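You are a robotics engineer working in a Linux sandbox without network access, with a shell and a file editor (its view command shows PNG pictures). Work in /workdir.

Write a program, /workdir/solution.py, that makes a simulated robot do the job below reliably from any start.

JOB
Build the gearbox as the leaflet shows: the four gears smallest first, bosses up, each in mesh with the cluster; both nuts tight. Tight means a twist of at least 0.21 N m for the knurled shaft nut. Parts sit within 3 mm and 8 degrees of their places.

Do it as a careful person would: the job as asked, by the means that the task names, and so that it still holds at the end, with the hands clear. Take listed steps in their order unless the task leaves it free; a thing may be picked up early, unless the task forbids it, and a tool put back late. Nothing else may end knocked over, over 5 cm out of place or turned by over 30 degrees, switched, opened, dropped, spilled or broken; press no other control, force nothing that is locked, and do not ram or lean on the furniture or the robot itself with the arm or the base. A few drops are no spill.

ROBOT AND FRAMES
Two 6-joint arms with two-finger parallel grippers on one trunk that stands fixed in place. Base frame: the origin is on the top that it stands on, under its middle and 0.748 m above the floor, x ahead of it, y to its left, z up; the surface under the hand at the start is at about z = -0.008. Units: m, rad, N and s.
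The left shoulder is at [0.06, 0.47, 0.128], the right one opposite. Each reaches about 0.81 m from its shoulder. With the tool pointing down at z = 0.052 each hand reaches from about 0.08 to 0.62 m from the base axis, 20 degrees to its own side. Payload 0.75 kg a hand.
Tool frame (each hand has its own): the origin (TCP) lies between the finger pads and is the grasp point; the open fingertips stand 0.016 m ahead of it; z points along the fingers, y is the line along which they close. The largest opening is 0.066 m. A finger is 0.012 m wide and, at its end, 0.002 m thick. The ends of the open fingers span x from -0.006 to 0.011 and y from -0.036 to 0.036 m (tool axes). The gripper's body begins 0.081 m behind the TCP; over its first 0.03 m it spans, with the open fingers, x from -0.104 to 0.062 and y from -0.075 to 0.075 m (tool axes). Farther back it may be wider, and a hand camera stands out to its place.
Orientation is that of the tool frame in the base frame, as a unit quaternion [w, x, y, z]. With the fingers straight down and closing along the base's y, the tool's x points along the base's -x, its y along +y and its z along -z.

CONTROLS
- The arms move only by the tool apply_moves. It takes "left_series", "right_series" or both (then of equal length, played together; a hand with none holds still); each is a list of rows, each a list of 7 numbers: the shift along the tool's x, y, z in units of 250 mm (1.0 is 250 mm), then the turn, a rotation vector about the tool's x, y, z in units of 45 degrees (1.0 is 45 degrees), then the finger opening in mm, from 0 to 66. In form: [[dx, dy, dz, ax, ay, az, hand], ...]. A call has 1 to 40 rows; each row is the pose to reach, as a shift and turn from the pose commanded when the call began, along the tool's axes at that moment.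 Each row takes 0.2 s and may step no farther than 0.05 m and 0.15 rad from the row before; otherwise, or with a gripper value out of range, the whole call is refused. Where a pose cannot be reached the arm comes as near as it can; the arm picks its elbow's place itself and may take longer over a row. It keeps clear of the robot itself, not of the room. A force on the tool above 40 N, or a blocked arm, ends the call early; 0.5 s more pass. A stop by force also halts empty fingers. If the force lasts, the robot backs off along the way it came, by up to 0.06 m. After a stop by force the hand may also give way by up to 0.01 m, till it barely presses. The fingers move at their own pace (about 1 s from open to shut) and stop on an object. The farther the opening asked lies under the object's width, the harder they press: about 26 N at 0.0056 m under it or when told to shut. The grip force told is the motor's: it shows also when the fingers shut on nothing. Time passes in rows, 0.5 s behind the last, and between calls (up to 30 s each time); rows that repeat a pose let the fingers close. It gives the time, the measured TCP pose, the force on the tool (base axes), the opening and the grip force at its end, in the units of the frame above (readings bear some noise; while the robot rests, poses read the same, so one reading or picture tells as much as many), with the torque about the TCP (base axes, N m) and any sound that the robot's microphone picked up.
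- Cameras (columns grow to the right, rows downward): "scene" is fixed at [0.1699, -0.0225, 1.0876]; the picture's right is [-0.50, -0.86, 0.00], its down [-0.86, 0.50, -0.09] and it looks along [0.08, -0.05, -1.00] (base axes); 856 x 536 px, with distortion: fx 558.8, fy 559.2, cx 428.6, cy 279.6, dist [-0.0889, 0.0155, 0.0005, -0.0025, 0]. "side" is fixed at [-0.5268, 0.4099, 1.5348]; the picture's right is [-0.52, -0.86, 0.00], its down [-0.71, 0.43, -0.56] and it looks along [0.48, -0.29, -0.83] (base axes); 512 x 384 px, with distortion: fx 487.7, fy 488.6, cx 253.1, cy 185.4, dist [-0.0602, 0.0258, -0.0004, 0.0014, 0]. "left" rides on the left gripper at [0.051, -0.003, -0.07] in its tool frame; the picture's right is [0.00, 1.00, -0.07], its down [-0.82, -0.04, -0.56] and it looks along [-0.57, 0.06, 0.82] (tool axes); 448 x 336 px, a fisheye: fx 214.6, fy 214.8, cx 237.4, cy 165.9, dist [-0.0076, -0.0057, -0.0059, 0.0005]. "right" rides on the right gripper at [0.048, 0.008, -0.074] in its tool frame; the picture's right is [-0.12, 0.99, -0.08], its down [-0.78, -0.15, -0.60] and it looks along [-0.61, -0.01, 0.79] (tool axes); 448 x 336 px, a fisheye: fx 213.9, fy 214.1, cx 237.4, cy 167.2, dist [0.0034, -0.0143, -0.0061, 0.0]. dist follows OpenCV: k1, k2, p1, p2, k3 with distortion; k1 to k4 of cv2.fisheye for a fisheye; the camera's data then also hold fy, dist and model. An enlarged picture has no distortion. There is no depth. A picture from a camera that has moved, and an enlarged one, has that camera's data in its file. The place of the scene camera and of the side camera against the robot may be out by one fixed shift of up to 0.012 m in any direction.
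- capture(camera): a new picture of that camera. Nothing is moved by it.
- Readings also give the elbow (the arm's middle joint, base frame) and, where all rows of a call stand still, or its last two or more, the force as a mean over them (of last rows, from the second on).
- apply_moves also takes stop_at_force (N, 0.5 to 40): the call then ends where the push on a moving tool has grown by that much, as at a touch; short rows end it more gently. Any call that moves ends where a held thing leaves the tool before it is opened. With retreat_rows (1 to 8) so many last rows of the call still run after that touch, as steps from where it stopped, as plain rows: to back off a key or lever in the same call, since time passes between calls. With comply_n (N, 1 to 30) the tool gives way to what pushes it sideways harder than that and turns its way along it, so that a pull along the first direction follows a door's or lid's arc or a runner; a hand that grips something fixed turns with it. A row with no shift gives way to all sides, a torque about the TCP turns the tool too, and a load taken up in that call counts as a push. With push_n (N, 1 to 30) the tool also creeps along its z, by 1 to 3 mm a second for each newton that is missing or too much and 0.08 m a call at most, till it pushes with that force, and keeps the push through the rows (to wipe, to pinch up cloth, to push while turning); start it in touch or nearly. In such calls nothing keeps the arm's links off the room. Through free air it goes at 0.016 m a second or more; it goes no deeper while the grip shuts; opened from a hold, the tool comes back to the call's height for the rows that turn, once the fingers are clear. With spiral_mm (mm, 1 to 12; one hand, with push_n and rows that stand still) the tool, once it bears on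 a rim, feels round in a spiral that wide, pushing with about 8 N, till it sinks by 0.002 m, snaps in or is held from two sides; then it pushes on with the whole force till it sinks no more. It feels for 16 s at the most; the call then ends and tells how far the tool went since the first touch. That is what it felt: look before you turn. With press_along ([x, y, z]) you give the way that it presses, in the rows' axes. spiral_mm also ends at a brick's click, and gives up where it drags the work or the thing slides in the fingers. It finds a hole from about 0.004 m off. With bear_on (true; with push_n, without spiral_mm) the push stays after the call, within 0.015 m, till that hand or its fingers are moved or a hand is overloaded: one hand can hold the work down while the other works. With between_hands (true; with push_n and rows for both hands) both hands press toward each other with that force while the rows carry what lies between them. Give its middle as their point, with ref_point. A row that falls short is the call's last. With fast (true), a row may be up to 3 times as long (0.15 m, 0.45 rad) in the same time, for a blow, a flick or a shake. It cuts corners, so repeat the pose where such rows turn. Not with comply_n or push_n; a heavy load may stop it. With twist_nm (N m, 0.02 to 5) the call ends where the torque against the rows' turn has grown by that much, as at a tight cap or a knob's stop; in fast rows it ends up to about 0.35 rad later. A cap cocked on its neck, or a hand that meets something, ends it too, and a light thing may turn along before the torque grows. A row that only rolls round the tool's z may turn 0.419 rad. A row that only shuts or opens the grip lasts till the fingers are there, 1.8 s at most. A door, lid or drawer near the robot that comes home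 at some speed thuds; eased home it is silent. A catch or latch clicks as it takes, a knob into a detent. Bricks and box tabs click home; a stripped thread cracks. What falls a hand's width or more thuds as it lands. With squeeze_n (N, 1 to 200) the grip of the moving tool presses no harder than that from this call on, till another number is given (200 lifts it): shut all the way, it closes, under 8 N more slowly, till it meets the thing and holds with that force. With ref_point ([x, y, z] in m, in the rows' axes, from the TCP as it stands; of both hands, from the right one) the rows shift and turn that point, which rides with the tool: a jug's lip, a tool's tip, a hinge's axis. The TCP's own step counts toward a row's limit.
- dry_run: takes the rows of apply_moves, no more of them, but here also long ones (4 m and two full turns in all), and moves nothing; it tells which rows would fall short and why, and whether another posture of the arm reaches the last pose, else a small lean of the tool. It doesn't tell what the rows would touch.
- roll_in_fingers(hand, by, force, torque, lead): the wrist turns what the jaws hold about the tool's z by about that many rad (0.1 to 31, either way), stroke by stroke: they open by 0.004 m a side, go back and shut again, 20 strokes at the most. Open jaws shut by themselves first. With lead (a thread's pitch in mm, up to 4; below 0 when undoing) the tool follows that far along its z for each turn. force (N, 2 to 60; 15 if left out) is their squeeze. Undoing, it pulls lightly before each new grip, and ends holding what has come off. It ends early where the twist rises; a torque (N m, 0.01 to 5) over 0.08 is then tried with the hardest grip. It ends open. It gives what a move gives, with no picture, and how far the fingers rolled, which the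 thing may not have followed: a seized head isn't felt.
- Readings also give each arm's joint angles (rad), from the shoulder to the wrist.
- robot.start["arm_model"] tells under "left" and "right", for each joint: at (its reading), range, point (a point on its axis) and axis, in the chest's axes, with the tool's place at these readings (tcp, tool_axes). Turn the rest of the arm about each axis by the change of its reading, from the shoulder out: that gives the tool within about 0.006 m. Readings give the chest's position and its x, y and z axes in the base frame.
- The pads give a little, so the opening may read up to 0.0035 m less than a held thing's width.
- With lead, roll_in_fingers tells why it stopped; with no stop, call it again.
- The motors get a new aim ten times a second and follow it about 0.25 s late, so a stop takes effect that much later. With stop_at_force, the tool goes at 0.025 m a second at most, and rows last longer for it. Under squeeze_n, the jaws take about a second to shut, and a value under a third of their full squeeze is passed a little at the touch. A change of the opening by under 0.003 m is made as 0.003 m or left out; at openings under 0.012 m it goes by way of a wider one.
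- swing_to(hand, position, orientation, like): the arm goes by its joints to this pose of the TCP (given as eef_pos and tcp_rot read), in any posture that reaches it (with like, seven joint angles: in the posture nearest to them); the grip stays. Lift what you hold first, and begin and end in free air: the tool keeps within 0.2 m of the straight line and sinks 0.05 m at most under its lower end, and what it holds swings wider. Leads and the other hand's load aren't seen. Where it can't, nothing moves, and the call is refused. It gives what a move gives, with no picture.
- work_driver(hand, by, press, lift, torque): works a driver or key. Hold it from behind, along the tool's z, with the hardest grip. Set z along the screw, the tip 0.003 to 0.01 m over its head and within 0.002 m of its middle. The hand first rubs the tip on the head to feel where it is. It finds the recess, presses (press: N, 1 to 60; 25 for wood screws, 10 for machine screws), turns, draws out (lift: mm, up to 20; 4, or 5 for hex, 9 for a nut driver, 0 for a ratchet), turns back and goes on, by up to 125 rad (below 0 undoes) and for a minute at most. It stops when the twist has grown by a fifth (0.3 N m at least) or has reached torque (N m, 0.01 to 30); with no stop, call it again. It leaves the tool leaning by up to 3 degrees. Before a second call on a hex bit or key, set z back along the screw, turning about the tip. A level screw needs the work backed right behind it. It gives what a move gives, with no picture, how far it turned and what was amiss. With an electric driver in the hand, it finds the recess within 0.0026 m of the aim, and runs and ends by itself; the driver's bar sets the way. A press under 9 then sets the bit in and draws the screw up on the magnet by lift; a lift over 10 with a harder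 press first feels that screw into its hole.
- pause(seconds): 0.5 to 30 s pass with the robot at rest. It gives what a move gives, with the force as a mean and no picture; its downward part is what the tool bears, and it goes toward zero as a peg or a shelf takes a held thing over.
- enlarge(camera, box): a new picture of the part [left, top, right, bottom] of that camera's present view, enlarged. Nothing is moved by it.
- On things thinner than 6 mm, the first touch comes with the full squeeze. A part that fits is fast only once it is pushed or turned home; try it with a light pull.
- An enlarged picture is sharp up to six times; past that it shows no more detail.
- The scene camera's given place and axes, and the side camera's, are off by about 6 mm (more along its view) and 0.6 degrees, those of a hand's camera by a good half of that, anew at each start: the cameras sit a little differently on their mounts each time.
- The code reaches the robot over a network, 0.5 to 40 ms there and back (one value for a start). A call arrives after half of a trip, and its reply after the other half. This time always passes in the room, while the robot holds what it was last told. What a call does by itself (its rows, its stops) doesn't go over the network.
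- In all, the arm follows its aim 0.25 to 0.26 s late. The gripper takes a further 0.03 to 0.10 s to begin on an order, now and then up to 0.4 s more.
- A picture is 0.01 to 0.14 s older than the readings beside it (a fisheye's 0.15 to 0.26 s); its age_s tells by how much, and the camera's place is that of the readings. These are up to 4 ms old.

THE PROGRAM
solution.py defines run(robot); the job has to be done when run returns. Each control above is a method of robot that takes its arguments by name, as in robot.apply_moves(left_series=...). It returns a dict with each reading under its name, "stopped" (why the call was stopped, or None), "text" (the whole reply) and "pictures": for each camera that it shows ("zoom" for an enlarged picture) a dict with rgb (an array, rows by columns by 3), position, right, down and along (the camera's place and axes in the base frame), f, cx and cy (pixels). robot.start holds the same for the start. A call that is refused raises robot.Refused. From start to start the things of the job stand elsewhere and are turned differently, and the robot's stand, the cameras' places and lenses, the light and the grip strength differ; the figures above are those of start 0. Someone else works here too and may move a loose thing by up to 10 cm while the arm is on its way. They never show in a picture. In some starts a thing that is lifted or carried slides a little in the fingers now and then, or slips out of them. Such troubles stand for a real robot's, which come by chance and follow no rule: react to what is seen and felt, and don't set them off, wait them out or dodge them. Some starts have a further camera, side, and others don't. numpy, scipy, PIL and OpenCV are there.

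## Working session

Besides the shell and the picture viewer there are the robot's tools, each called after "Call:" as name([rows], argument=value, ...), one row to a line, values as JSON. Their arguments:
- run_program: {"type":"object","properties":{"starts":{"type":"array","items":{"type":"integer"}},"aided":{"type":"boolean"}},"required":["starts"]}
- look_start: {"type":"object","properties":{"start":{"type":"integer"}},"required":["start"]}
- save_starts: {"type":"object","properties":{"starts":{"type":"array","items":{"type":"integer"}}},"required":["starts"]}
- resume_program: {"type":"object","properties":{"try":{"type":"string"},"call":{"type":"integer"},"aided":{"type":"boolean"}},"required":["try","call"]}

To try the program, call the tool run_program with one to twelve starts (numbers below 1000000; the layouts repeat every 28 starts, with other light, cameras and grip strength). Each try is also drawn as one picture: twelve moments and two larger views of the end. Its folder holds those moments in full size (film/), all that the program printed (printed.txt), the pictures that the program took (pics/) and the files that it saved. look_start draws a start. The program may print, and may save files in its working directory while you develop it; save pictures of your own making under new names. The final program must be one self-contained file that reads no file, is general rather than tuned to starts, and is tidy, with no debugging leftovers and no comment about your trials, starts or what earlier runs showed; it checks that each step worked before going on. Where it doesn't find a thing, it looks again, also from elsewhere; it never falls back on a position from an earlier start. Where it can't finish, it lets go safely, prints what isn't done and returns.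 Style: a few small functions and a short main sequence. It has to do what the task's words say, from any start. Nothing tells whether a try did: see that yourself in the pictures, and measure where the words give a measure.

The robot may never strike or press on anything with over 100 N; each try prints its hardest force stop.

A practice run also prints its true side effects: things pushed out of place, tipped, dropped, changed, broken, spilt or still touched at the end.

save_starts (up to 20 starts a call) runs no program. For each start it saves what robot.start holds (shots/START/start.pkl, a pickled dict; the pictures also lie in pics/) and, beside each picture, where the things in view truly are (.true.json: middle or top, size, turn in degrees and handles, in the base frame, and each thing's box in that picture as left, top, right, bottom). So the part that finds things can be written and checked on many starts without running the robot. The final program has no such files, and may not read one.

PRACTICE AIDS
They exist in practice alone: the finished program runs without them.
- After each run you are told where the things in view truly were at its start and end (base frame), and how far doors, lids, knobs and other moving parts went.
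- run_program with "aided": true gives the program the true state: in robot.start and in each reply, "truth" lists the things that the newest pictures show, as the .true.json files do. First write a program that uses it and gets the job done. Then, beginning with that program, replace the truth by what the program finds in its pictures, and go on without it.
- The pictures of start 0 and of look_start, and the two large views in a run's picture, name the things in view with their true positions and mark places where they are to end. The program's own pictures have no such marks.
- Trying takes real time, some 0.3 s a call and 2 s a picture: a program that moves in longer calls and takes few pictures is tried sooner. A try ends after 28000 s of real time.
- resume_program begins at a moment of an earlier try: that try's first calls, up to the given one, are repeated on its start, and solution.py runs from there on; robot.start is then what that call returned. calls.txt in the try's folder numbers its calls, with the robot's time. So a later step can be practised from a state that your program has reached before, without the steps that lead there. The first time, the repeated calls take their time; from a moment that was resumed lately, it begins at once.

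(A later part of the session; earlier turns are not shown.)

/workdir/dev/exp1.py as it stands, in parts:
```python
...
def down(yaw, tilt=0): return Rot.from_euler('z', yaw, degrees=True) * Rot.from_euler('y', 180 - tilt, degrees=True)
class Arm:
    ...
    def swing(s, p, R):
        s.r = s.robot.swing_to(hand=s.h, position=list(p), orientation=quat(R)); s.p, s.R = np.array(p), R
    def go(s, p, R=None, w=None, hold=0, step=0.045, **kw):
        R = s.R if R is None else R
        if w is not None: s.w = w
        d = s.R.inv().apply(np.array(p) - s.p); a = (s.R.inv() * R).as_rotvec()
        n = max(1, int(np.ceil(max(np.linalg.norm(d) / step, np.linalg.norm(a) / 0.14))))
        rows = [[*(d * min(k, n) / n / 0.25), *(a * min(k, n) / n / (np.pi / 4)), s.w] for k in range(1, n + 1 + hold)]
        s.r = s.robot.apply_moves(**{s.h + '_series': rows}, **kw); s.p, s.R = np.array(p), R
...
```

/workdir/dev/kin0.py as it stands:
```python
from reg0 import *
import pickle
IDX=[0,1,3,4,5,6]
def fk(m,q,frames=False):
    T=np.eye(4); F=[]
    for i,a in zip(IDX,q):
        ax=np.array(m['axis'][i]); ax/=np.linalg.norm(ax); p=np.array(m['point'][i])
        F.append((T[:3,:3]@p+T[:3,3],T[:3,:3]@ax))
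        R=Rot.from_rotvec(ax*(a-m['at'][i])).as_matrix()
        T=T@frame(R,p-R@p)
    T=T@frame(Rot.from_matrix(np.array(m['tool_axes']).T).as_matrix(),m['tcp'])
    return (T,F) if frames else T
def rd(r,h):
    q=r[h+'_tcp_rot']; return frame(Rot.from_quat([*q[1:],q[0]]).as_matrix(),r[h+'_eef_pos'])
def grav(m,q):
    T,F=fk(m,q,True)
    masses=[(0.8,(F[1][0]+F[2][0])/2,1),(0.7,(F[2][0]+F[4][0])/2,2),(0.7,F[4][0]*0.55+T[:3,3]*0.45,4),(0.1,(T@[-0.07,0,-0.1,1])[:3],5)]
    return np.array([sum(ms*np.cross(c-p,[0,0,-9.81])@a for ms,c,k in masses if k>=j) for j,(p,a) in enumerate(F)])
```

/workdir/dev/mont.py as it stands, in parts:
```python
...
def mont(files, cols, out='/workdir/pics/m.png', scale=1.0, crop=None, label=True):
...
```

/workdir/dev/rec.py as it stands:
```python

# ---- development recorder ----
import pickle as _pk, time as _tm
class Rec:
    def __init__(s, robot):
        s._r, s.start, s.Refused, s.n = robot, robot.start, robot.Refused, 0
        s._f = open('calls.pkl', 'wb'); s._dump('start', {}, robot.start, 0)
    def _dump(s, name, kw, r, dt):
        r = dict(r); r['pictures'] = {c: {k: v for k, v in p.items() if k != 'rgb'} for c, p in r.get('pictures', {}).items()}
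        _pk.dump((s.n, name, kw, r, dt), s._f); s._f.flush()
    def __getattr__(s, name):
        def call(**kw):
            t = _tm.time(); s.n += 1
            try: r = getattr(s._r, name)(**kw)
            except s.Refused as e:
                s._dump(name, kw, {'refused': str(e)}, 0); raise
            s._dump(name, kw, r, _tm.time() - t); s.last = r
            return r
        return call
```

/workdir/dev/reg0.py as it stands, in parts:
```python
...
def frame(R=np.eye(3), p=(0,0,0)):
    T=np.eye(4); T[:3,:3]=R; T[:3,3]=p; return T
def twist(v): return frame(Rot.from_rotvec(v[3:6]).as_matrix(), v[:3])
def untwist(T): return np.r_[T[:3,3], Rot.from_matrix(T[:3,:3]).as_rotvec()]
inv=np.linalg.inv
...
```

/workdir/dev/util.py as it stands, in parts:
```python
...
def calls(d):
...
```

```bash
cd /workdir/dev; cat >> kin0.py <<'EOF'
def ik(m,T,q):
    for _ in range(10):
        T0=fk(m,q); e=untwist(inv(T0)@T)
        J=np.stack([untwist(inv(T0)@fk(m,q+d*1e-5))/1e-5 for d in np.eye(6)],1)
        q=q+np.linalg.solve(J,e)
    return q
chest=frame(np.eye(3),[0,0,0.128])
def tau(m,q,r,h):
    T,F=fk(m,q,True)
    return np.array([a@(np.cross(T[:3,3]-p,r[h+'_force'])+r[h+'_ft_torque']) for p,a in F])
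EOF
cat > t4.py <<'EOF'
from kin0 import *
np.set_printoptions(precision=1)
for st in (0,):
    C=calls(f'/workdir/runs/007_start{st}'); S=C[0][3]
    cmd={}
    for c in C:
        if c[1]=='swing_to':
            h=c[2]['hand'];q=c[2]['orientation']; cmd[h]=frame(Rot.from_quat([*q[1:],q[0]]).as_matrix(),c[2]['position'])
        elif c[1]=='apply_moves':
            h=list(c[2])[0].split('_')[0]; row=np.array(c[2][h+'_series'][-1][:6])*([.25]*3+[np.pi/4]*3)
            cmd[h]=cmd[h]@twist(row)
        else: continue
        m=S['arm_model'][h]; r=c[3]; q=np.array(r[h+'_joint angles'])[IDX]; qc=ik(m,inv(chest)@cmd[h],q)
        if h=='right' and (c[0]<40 or c[0]>65): print(c[0],(rd(r,h)[:3,3]-cmd[h][:3,3])*1e3,(q-qc)*1e3,tau(m,q,r,h)*[1,1,1,10,10,10],[k for k in r if k not in S and 'allow' not in k])
EOF
python3 t4.py
```

```text
2 [ 1.6 -3.3 -7.2] [ 5.  25.9  1.1 -4.9  3.5  3.8] [  0.3   0.1  -4.    1.2 -21.8   0.7] []
13 [ 2.7  0.  -6.9] [-7.1 22.9  0.7  2.1  0.9 -1.1] [ -0.2  -0.1  -4.1  -2.7 -20.9   0. ] []
14 [-0.8  0.6 -0.9] [ 1.3 13.7 -7.8  2.5 18.1 -5.6] [  0.4  -0.3  -4.    0.7 -19.4  -0.3] ['left_mean force', 'right_mean force']
16 [-3.  -0.9 -3.4] [ 7.8 -4.3 12.  -7.8  2.9 16.6] [-0.4  1.   3.8 -3.9 13.3  0. ] ['left_mean force', 'right_mean force']
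18 [ 0.2  0.6 -2. ] [10.  13.6 -3.5 -9.   4.4 21.7] [ -0.7  -0.   -2.2  -4.  -19.3   0. ] ['left_mean force', 'right_mean force']
20 [ 3.2 -2.  -6.5] [-9.5 10.3  8.5 -0.1 -8.2 -9.7] [-0.5  1.1  4.7 -2.9 22.4 -0.7] ['left_mean force', 'right_mean force']
22 [ 2.7 -1.3 -9.4] [ -6.3   8.   20.5   0.  -16.   -2.7] [-0.4  1.4  5.3 -0.6 31.1 -0. ] ['left_mean force', 'right_mean force']
24 [ 0.1 -2.4 -8.8] [-7.4 16.6 12.1  0.2 -5.2 -6.3] [ 0.5  1.5  4.   3.6 14.1  0.2] ['left_mean force', 'right_mean force']
26 [ 2.2 -0.4 -6.9] [-4.7 13.2  1.5  1.3  4.2 -5.9] [-0.1  2.6  6.3 -0.2 44.5 -0.4] ['left_mean force', 'right_mean force']
28 [-0.1  2.3 -4.7] [ 9.9 20.3 -2.2 -4.2  6.5  7.5] [  0.1  -0.1  -4.    2.4 -22.2   0.3] ['left_mean force', 'right_mean force']
30 [-1.6 -1.5 -2.5] [0.6 0.4 9.3 2.4 0.9 1.1] [-0.4  1.1  4.7 -1.8 19.7  0.1] ['left_mean force', 'right_mean force']
32 [-3.9  0.2 -2.8] [ 7.5  2.2  6.4 -1.3  9.2  8.3] [ 0.3  1.1  4.6  3.  28.8  0.5] ['left_mean force', 'right_mean force']
34 [  0.5  -0.5 -15. ] [-1.2 30.7 15.8  0.7 -4.8 -2.2] [-0.4  2.6  2.  -1.7 -5.8 -0.3] ['left_mean force', 'right_mean force']
36 [ 1.9 -1.  -6.7] [-4.  25.9 -1.6 -2.3  4.5 -8.5] [  0.4  -0.1  -4.2   3.3 -22.6   0.5] ['left_mean force', 'right_mean force']
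38 [ 1.2 -3.4 -6.5] [-4.1 -4.9 27.5 -4.8 -8.5  0.5] [-0.1  2.8  6.6 -3.2 45.5 -0.1] ['left_mean force', 'right_mean force']
66 [-2.5 -3.4 -3.5] [ 2.4 -4.6 18.  -2.4 -1.8 -0.8] [ 0.6  1.7  5.4  2.  26.2  0.1] ['left_mean force', 'right_mean force']
68 [ 0.6 -1.5 -5. ] [-2.1  9.1  5.5 -2.2  3.5  1.5] [-0.5  0.1  1.7 -1.6 15.2  0.1] ['left_mean force', 'right_mean force']
70 [-1.8 -1.1 -5.9] [ 3.7  8.7  5.9 -2.9  5.9 -4.3] [ 0.5  1.8  5.7  1.  37.6 -0.5] ['left_mean force', 'right_mean force']
71 [-1.8 -1.1 -5.9] [ 3.7  8.7  5.9 -2.9  5.9 -4.3] [ 0.   1.1  5.6 -0.2 40.3  0. ] ['left_mean force', 'right_mean force']
74 [-2.  -0.9 -5.9] [ 4.4  6.6  9.5 -2.9  1.4  2.3] [ 0.1  1.2  4.2  0.4 27.6  0. ] ['left_mean force', 'right_mean force']
77 [-1.3 -0.8 -5.7] [ 1.9  6.4  9.4 -2.9 -1.3  0.9] [ 0.5  1.6  5.6  2.  33.9  0.2] ['left_mean force', 'right_mean force']
80 [ 2.1 -0.  -5.8] [-3.6 15.6 -4.5 -2.9  3.4 -6.7] [-0.3 -0.8 -0.7 -2.2 -1.8 -0.2] ['left_mean force', 'right_mean force']
83 [ 2.8 -0.7 -9.3] [-5.3 24.7 -6.1 -2.9  5.9 -7.3] [ -0.3  -1.5  -3.5  -2.1 -17.3  -0.1] ['left_mean force', 'right_mean force']
86 [ 0.7 -2.  -6.6] [-3.7  8.7  9.9 -2.9 -0.1 -5.8] [-0.2  2.   5.7 -1.2 31.9 -0.3] ['left_mean force', 'right_mean force']
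89 [ 1.  -2.  -5.8] [-3.1  8.5  6.4 -2.9  0.5 -6.1] [-0.8  2.1  5.9 -4.1 34.2 -0.6] ['left_mean force', 'right_mean force']
92 [ 0.5  1.3 -9.2] [ 2.3 24.7 -6.1 -2.9  4.9 -0.8] [  0.6  -1.8  -3.6   2.4 -16.7   0.2] ['left_mean force', 'right_mean force']
95 [  0.4   2.3 -15.4] [ 1.7 40.7 -7.1 -2.9  5.9  0.7] [  0.5  -0.9  -5.    1.8 -32.2   0. ] ['left_mean force', 'right_mean force']
98 [  0.2   1.  -19.1] [ 1.7 42.2  1.6 -2.9  5.6 -0.3] [0.5 2.8 2.4 1.6 1.1 0.2] ['left_mean force', 'right_mean force']
101 [  1.4   2.4 -12.7] [  0.7  40.7 -18.1  -2.9  12.9  -0.3] [  0.2  -1.   -4.8   0.4 -30.6   0.8] ['left_mean force', 'right_mean force']
104 [  1.8   2.1 -13.9] [ -1.3  40.7 -13.1   2.1  11.9  -0.5] [  0.5  -0.8  -4.8   1.4 -31.9   0.2] ['left_mean force', 'right_mean force']
107 [  1.9   1.6 -16.6] [-1.4 40.7 -4.1  0.2  0.9 -0.8] [  0.4  -0.8  -5.2   2.9 -34.7   0.6] ['left_mean force', 'right_mean force']
110 [  1.7   1.2 -17.1] [-3.3 40.7 -2.1  0.1  0.9 -7.5] [  0.7   0.8  -2.5   2.7 -27.6  -0.8] ['left_mean force', 'right_mean force']
113 [  1.5   0.8 -18.5] [-3.3 40.7  2.9  0.1 -2.1 -9.3] [  0.1   0.2  -3.8  -0.2 -29.2  -0.2] ['left_mean force', 'right_mean force']
116 [ 4.   6.9 -6.2] [ 11.9  33.1 -13.   -1.9  -4.7   5.9] [  0.2  -0.1  -4.1   2.3 -29.7  -0. ] []
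117 [ 1.4 -1.4 -7.9] [ 5.  18.9 10.1 -1.9  1.5  1.8] [ 0.3  1.1  2.7  2.7  5.5 -0.1] []
```

```bash
cd /workdir/dev; cat > exp2.py <<'EOF'
import numpy as np
from scipy.spatial.transform import Rotation as Rot
inv=np.linalg.inv
def frame(R=np.eye(3), p=(0,0,0)):
    T=np.eye(4); T[:3,:3]=R; T[:3,3]=p; return T
def untwist(T): return np.r_[T[:3,3], Rot.from_matrix(T[:3,:3]).as_rotvec()]
IDX=[0,1,3,4,5,6]
def fk(m,q):
    T=frame(p=[0,0,0.128])
    for i,a in zip(IDX,q):
        ax=np.array(m['axis'][i]); ax/=np.linalg.norm(ax); p=np.array(m['point'][i])
        R=Rot.from_rotvec(ax*(a-m['at'][i])).as_matrix()
        T=T@frame(R,p-R@p)
    return T@frame(Rot.from_matrix(np.array(m['tool_axes']).T).as_matrix(),m['tcp'])
def ik(m,T,q):
    for _ in range(6):
        T0=fk(m,q); e=untwist(inv(T0)@T)
        J=np.stack([untwist(inv(T0)@fk(m,q+d*1e-5))/1e-5 for d in np.eye(6)],1)
        q=q+np.linalg.solve(J,e)
    return q
EOF
sed -n '/^def quat/,/^def run/p' exp1.py | head -n -1 >> exp2.py; cat >> exp2.py <<'EOF'
def run(robot):
    robot = Rec(robot)
    rng = np.random.default_rng(1)
    arms = {h: Arm(robot, h) for h in ('left', 'right')}
    for h, sg in (('left', 1), ('right', -1)): arms[h].swing([0.12, 0.74*sg, 0.3], down(75*sg))
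    T = robot.capture(camera='scene')['truth']
    for j in range(3):
        for i in range(3):
            robot.enlarge(camera='scene', box=[i*268, j*168, i*268+320, j*168+200])
    for h, sg in (('right', -1), ('left', 1)):
        A = arms[h]
        A.swing([0.28, 0.3*sg, 0.25], down(-40*sg))
        for t in T:
            c = np.array(t['centre'])
            if (c[1] > 0.0) != (sg > 0) or not any(w in t['name'] for w in ('gear', 'washer', 'shim', 'collar', 'bridge', 'nut')): continue
            d = c[:2] - [0.06, 0.47*sg]; yaw = np.degrees(np.arctan2(d[1], d[0]))
            if np.hypot(*d) > 0.585 or np.hypot(*c[:2]) < 0.2: continue
            hi = np.r_[c[:2] - d*0.1, 0.17]
            A.go(hi, down(yaw)); A.go([*c[:2], t['foot_top_z'][1] + 0.05], hold=2)
            robot.capture(camera=h); robot.enlarge(camera=h, box=[130, 0, 340, 210] if 'gear' in t['name'] or 'bridge' in t['name'] else [180, 50, 300, 170])
            A.go(hi)
        if h == 'right':
            p0 = np.array([0.29, -0.11 if T[0]['centre'][1] < 0.25 else -0.02, 0.17])
            for yaw, tilt in ((0, 0), (60, 0), (20, 25), (100, 20)):
                A.go(p0, down(yaw, tilt), hold=2)
                robot.capture(camera=h); robot.enlarge(camera=h, box=[130, 0, 340, 210])
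        A.go([0.28, 0.3*sg, 0.27], down(-40*sg))
        A.swing([0.12, 0.74*sg, 0.3], down(75*sg))
    M = robot.start['arm_model']; Q = {}
    for h, p, yaw in (('left', [0.3, 0.16, 0.16], -50), ('right', [0.57, -0.52, 0.13], 0)):
        arms[h].swing(np.array(p) + [0, 0, 0.05], down(yaw)); arms[h].go(p)
        Q[h] = ik(M[h], frame(down(yaw).as_matrix(), p), np.array(arms[h].r[h + '_joint angles'])[IDX])
    off = np.zeros(6)
    for k in range(160):
        if k < 72:
            new = off.copy(); j = k // 12; new[j] += [1, 1, 1, -1, -1, -1, -1, -1, -1, 1, 1, 1][k % 12] * [3, 12, 7, 3, 3, 3][j] * 1e-3
        else:
            new = off * 0.8 + rng.normal(size=6) * np.array([5, 15, 12, 6, 8, 6]) * 1e-3 * (k % 4 != 3)
        kw = {}
        for h in Q:
            row = [*(untwist(inv(fk(M[h], Q[h] + off)) @ fk(M[h], Q[h] + new)) / ([.25]*3 + [np.pi/4]*3)), 66]
            kw[h + '_series'] = [row]
        r = robot.apply_moves(**kw); off = new
        robot._dump('note', {}, {'cmd': {h: Q[h] + off for h in Q}}, 0)
EOF
cat exp2.py rec.py > ../solution.py
```

```text
(no output)
```

Call:
run_program(starts=[0,2], aided=true)

```text
start 0: the program ran to its end; ended at 204 s after 249 calls; force stops 0; side effects: none; picture: runs/008_start0/film.png
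truly, at the start (base frame, m): bronze washer middle [0.262, 0.228, 0.029], turned -91.0 degrees; spacer collar middle [0.297, -0.458, -0.001], turned 79.0 degrees; black shim middle [0.265, 0.179, 0.029], turned -86.0 degrees; stepped gear cluster middle [0.183, 0.179, 0.034], turned -127.0 degrees; smallest gear middle [0.349, 0.215, 0.001], turned 64.0 degrees; small gear middle [0.4, -0.454, 0.001], turned -138.0 degrees; large gear middle [0.425, -0.304, 0.001], turned -61.0 degrees; largest gear middle [0.149, -0.16, 0.001], turned 20.0 degrees; bearing bridge middle [0.405, -0.007, -0.002], turned -89.0 degrees; knurled shaft nut middle [0.423, 0.08, -0.001], turned -26.0 degrees; knurled shaft nut middle [0.319, 0.033, -0.001], turned 31.0 degrees; knurled tower cap middle [0.314, 0.318, 0.007], turned -137.0 degrees; throttle slide middle [0.379, 0.366, 0.029], turned -61.0 degrees; red choke plunger middle [0.375, 0.412, 0.025], turned -86.0 degrees; orange air filter middle [0.239, 0.424, 0.014], turned -49.0 degrees; leaflet middle [0.604, -0.11, 0.126], turned -79.0 degrees
truly, at the end (base frame, m): bronze washer middle [0.262, 0.228, 0.029], turned -91.0 degrees; spacer collar middle [0.297, -0.458, -0.001], turned 79.0 degrees; black shim middle [0.265, 0.179, 0.029], turned -86.0 degrees; stepped gear cluster middle [0.183, 0.179, 0.034], turned -127.0 degrees; smallest gear middle [0.349, 0.215, 0.001], turned 64.0 degrees; small gear middle [0.4, -0.454, 0.001], turned -138.0 degrees; large gear middle [0.425, -0.304, 0.001], turned -61.0 degrees; largest gear middle [0.149, -0.16, 0.001], turned 20.0 degrees; bearing bridge middle [0.405, -0.007, -0.002], turned -89.0 degrees; knurled shaft nut middle [0.423, 0.08, -0.001], turned -26.0 degrees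; knurled shaft nut middle [0.319, 0.033, -0.001], turned 31.0 degrees; knurled tower cap middle [0.314, 0.318, 0.007], turned -137.0 degrees; throttle slide middle [0.379, 0.366, 0.029], turned -61.0 degrees; red choke plunger middle [0.375, 0.412, 0.025], turned -86.0 degrees; orange air filter middle [0.239, 0.424, 0.014], turned -49.0 degrees; white plug middle [0.606, -0.8, -0.002], turned -86.0 degrees

start 2: the program ran to its end; ended at 200 s after 249 calls; force stops 0; side effects: none; picture: runs/008_start2/film.png
truly, at the start (base frame, m): bronze washer middle [0.244, 0.324, 0.026], turned -86.0 degrees; spacer collar middle [0.409, 0.049, -0.003], turned 116.0 degrees; black shim middle [0.247, 0.279, 0.026], turned -87.0 degrees; stepped gear cluster middle [0.107, 0.175, 0.031], turned -6.0 degrees; smallest gear middle [0.108, -0.188, -0.001], turned -81.0 degrees; small gear middle [0.465, 0.273, -0.001], turned 39.0 degrees; large gear middle [0.397, -0.202, -0.001], turned -45.0 degrees; largest gear middle [0.402, -0.309, -0.001], turned 119.0 degrees; bearing bridge middle [0.417, -0.08, -0.004], turned -78.0 degrees; knurled shaft nut middle [0.454, -0.412, -0.003], turned -143.0 degrees; knurled shaft nut middle [0.304, -0.293, -0.003], turned 90.0 degrees; leaflet middle [0.599, -0.045, 0.124], turned -93.0 degrees; throttle slide middle [0.363, 0.459, 0.03], turned -62.0 degrees
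truly, at the end (base frame, m): bronze washer middle [0.244, 0.324, 0.026], turned -86.0 degrees; spacer collar middle [0.409, 0.049, -0.003], turned 116.0 degrees; black shim middle [0.247, 0.279, 0.026], turned -87.0 degrees; stepped gear cluster middle [0.107, 0.175, 0.031], turned -6.0 degrees; smallest gear middle [0.108, -0.188, -0.001], turned -81.0 degrees; small gear middle [0.465, 0.273, -0.001], turned 39.0 degrees; large gear middle [0.397, -0.202, -0.001], turned -45.0 degrees; largest gear middle [0.402, -0.309, -0.001], turned 119.0 degrees; bearing bridge middle [0.417, -0.08, -0.004], turned -78.0 degrees; knurled shaft nut middle [0.454, -0.412, -0.003], turned -143.0 degrees; knurled shaft nut middle [0.304, -0.293, -0.003], turned 90.0 degrees; white plug middle [0.582, -0.703, -0.003], turned -87.0 degrees; throttle slide middle [0.363, 0.459, 0.03], turned -62.0 degrees; knurled tower cap middle [0.248, 0.46, 0.006], turned -110.0 degrees; red choke plunger middle [0.359, 0.509, 0.026], turned -87.0 degrees; leaflet middle [0.599, -0.045, 0.124], turned -93.0 degrees
```

```bash
cd /workdir/dev; cat > t5.py <<'EOF'
from kin0 import *
np.set_printoptions(precision=1)
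from PIL import Image, ImageDraw
im=Image.new('RGB',(1700,1500),'white'); dr=ImageDraw.Draw(im)
col=0
for st in (0,2):
    C=calls(f'/workdir/runs/008_start{st}')
    for h in ('right',) if st==0 else ('left',):
        D=[(b[3]['cmd'][h],np.array(a[3][h+'_joint angles'])[IDX]) for a,b in zip(C,C[1:]) if b[1]=='note']
        c=np.array([d[0] for d in D]); q=np.array([d[1] for d in D]); q=(q-c[0])*1e3; c=(c-c[0])*1e3
        for j in range(6):
            sc=[5,1.7,2.2,5,3.5,5][j]
            for v,cl in ((c,'red'),(q,'blue')):
                dr.line([(col*850+10+5*k,125+250*j-sc*v[k,j]) for k in range(len(c))],fill=cl)
            dr.text((col*850+10,250*j+10),f'{st} {h} j{j} bar=10mrad',fill='black'); dr.line([(col*850+5,125+250*j),(col*850+5,125+250*j-10*sc)],fill='black',width=3)
        col+=1
im.save('/workdir/pics/m.png')
EOF
python3 t5.py
```

```text
(no output)
```

View /workdir/pics/m.png

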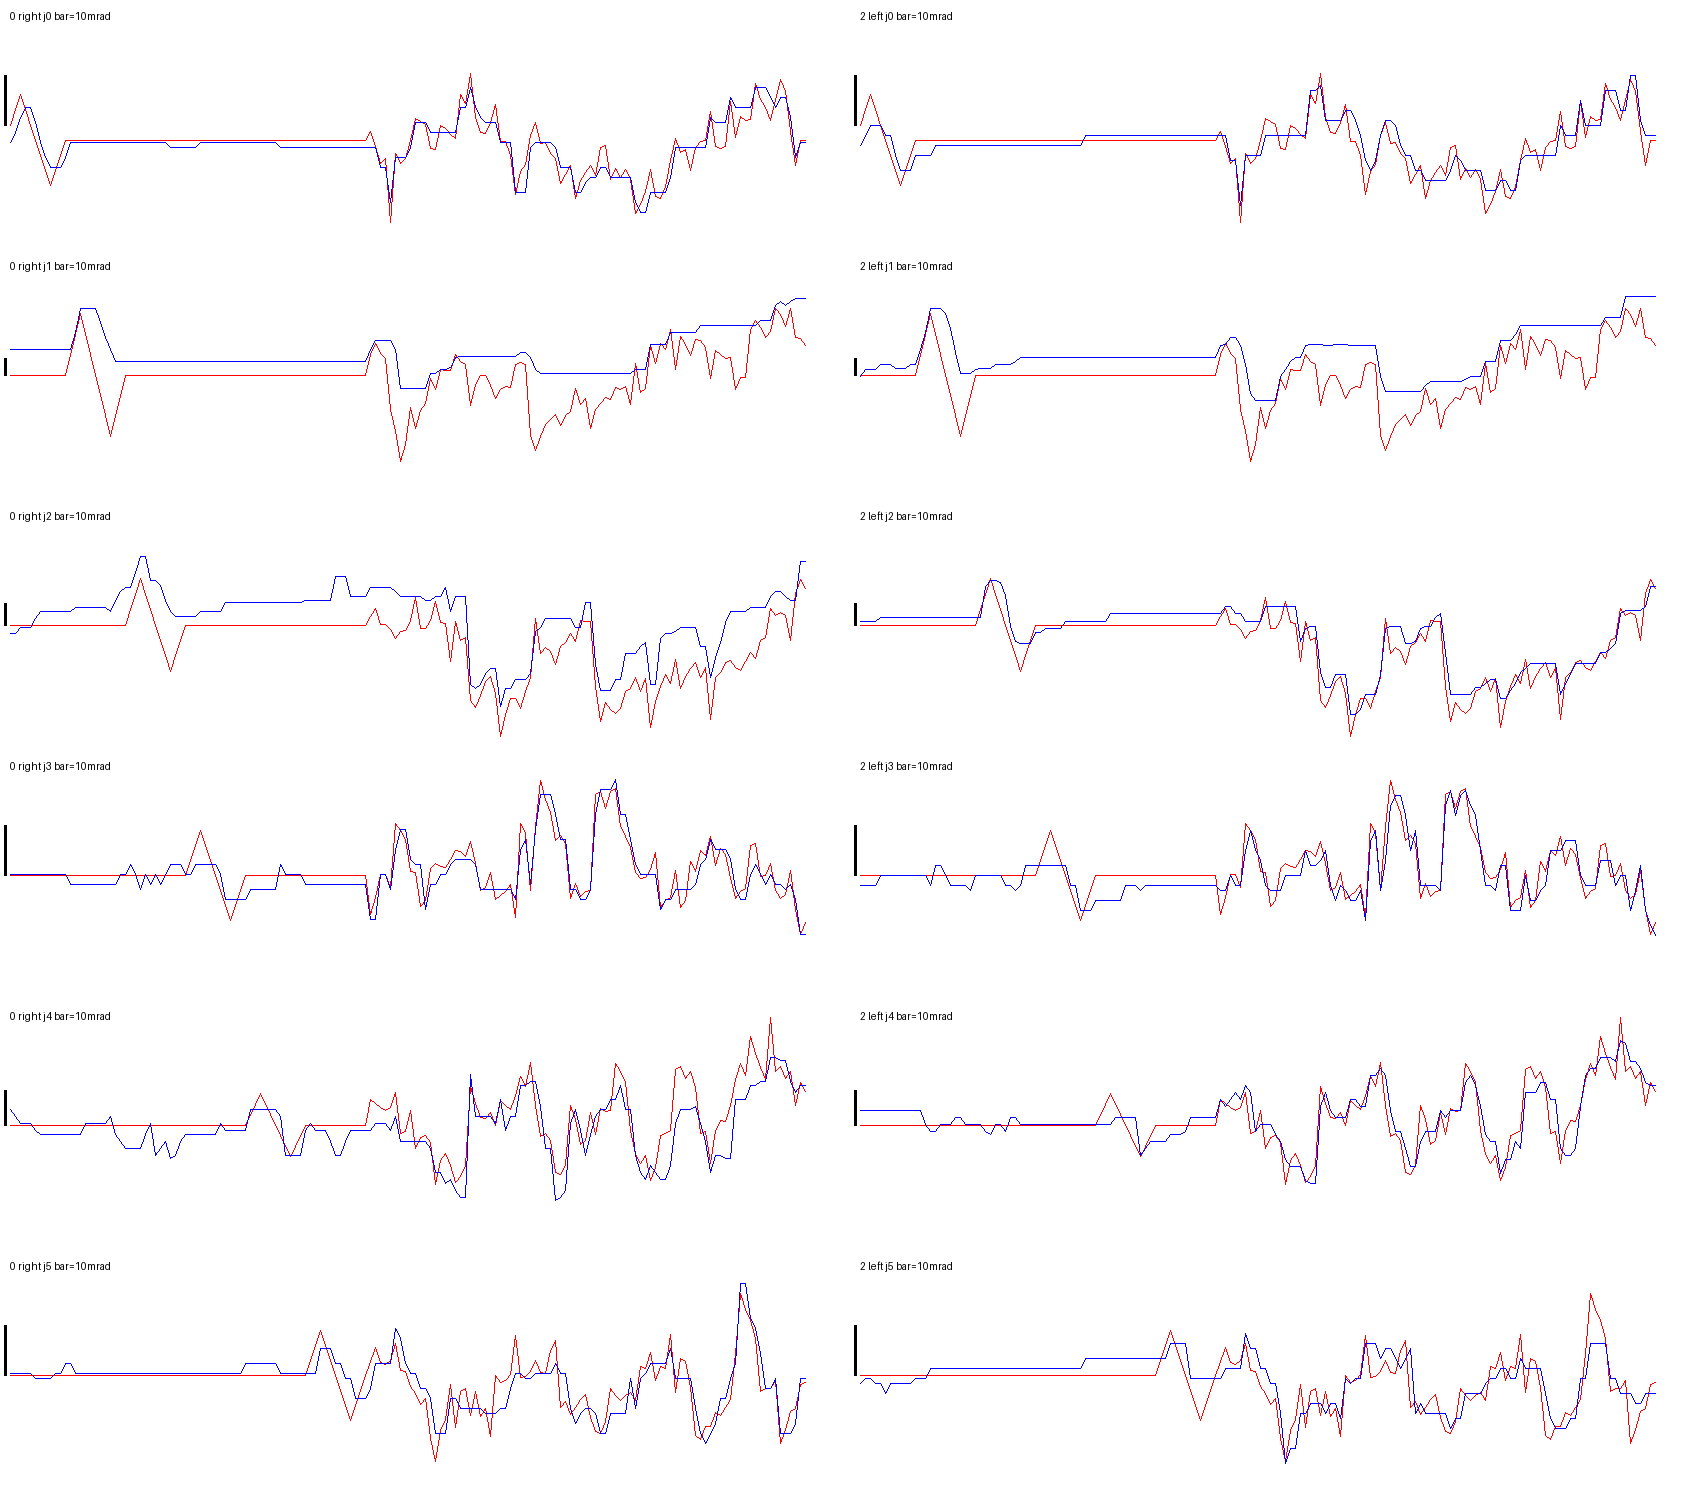

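```bash
cd /workdir/dev; cat > t6.py <<'EOF'
from kin0 import *
np.set_printoptions(precision=1)
for st,h in ((0,'right'),):
    C=calls(f'/workdir/runs/008_start{st}'); m=C[0][3]['arm_model'][h]
    D=[(b[3]['cmd'][h],a[3]) for a,b in zip(C,C[1:]) if b[1]=='note']
    P=np.array([(chest@fk(m,c))[:3,3] for c,r in D])*1e3; A=np.array([r[h+'_eef_pos'] for c,r in D])*1e3
    for k in list(range(62,70))+list(range(120,146)): print(k,P[k]-P[0],A[k]-P[k],(np.array(D[k][1][h+'_joint angles'])[IDX]-D[k][0])[[1,2,4]]*1e3,round(D[k][1]['clock']-D[k-1][1]['clock'],1))
F=[c[3]['file'] for c in C if c[1]=='enlarge' and c[2]['camera']!='scene']
mont(F,4)
EOF
python3 t6.py
```

```text
62 [-0.1 -1.5  0. ] [-2.  -0.8 -7.3] [ 8.1 11.  -1.7] 0.7
63 [-0.1 -1.5  0. ] [-2.  -0.8 -7.3] [ 8.1 11.  -1.7] 0.8
64 [-0.1 -1.5  0. ] [-1.7 -0.9 -7.5] [ 8.1 11.  -4.7] 0.7
65 [-0.1 -1.5  0. ] [ -3.1  -0.9 -10.6] [ 8.1 22.  -8.7] 0.8
66 [-0.1 -1.5 -0. ] [ -3.2  -0.9 -10.6] [ 8.1 22.  -8.7] 0.7
67 [-0.1 -1.5 -0. ] [ -4.   -0.6 -10.7] [ 8.1 22.  -4.7] 0.7
68 [-0.1 -1.5 -0. ] [-2.7 -0.7 -8.1] [ 8.1 13.  -1.7] 0.8
69 [-0.1 -1.5 -0. ] [-2.7 -0.7 -8.1] [ 8.1 13.  -1.7] 0.7
120 [ 6.8 -3.  19.1] [ -1.9   0.9 -10.8] [15.3  8.6  3.2] 0.7
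121 [ 4.8 -1.5 16. ] [-0.9  0.  -9. ] [  8.5  15.3 -10.3] 0.8
122 [ 4.5 -3.9 15.7] [-1.5  1.  -8.9] [ 9.4 13.  -3.9] 0.7
123 [ 3.6 -3.4 12.6] [-2.2  0.8 -9.4] [ 7.8 17.4 -7.8] 0.8
124 [ 5.7 -5.1 17.7] [ -4.2   1.4 -14.6] [18.6 15.7  5.8] 0.8
125 [ 5.9 -9.7  3.7] [-2.   1.6 -1.7] [-3.8 11.  -0.2] 0.8
126 [ 7.6 -9.2 14.5] [ -3.7   0.  -13.6] [13.3 20.2 -2.7] 0.7
127 [ 6.1 -7.6 11.5] [ -2.3  -1.5 -11.1] [11.2 16.2 -6.9] 0.7
128 [12.7 -5.6  5.2] [-5.1 -1.8 -6.7] [ 0.6 19.7  4.1] 0.8
129 [ 9.2 -7.4  7.2] [-1.4 -0.  -8.7] [11.5  8.  -1.6] 0.7
130 [ 5.7 -9.5 -1.1] [-2.3  1.3 -7.2] [ -0.4  22.  -12.8] 0.7
131 [ 4.5 -7.9 -0.9] [-1.5 -0.  -7.9] [  3.3  18.4 -13.4] 0.8
132 [ 5.6 -5.1 -5.9] [-3.4 -1.1 -5.7] [ -1.8  22.8 -10.1] 0.7
133 [ 0.2 -1.3  3.1] [ -0.3  -2.1 -15.6] [ 21.9  13.  -15.4] 0.8
134 [ 2.5 -4.4 -3. ] [-3.5  1.1 -9.4] [  2.5  28.  -12.4] 0.7
135 [ 2.  -3.8 -2.4] [ -2.9   0.6 -10. ] [ 7.  22.2 -9.1] 0.8
136 [ 0.8 -4.2 -0.1] [ -1.8   1.  -12.3] [ 13.4  18.8 -11. ] 0.7
137 [ 1.4 -2.3 -5.6] [-2.5 -0.6 -6.8] [ 4.2 16.2 -5.4] 0.7
138 [ 5.6 -1.2 -3.2] [-3.7 -1.2 -8.5] [ 8.9 14.1  2.7] 0.9
139 [ 4.5 -1.3 -2.6] [-1.8 -0.8 -9.2] [12.9  9.3 -2.8] 0.7
140 [11.4  1.9 14.2] [ -3.7   0.  -21.6] [31.2 18.8 -2.6] 0.9
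141 [ 5.3 -2.4 -0.1] [ -0.6   3.6 -10.4] [15.   8.9 -7. ] 0.7
142 [ 4.3 -1.8  0.2] [ -0.9   2.9 -12.5] [17.  13.5 -9.8] 0.7
143 [ 3.4 -1.8  0.2] [ -2.    2.3 -15.1] [ 19.4  18.2 -10.6] 0.8
144 [ 2.6  2.  -0.5] [ -1.9   1.5 -15.9] [ 18.7  22.1 -15.1] 0.7
145 [ 1.3 -2.3 10.3] [ -3.8   4.1 -26.5] [37.7 25.6 -5.8] 0.8
```

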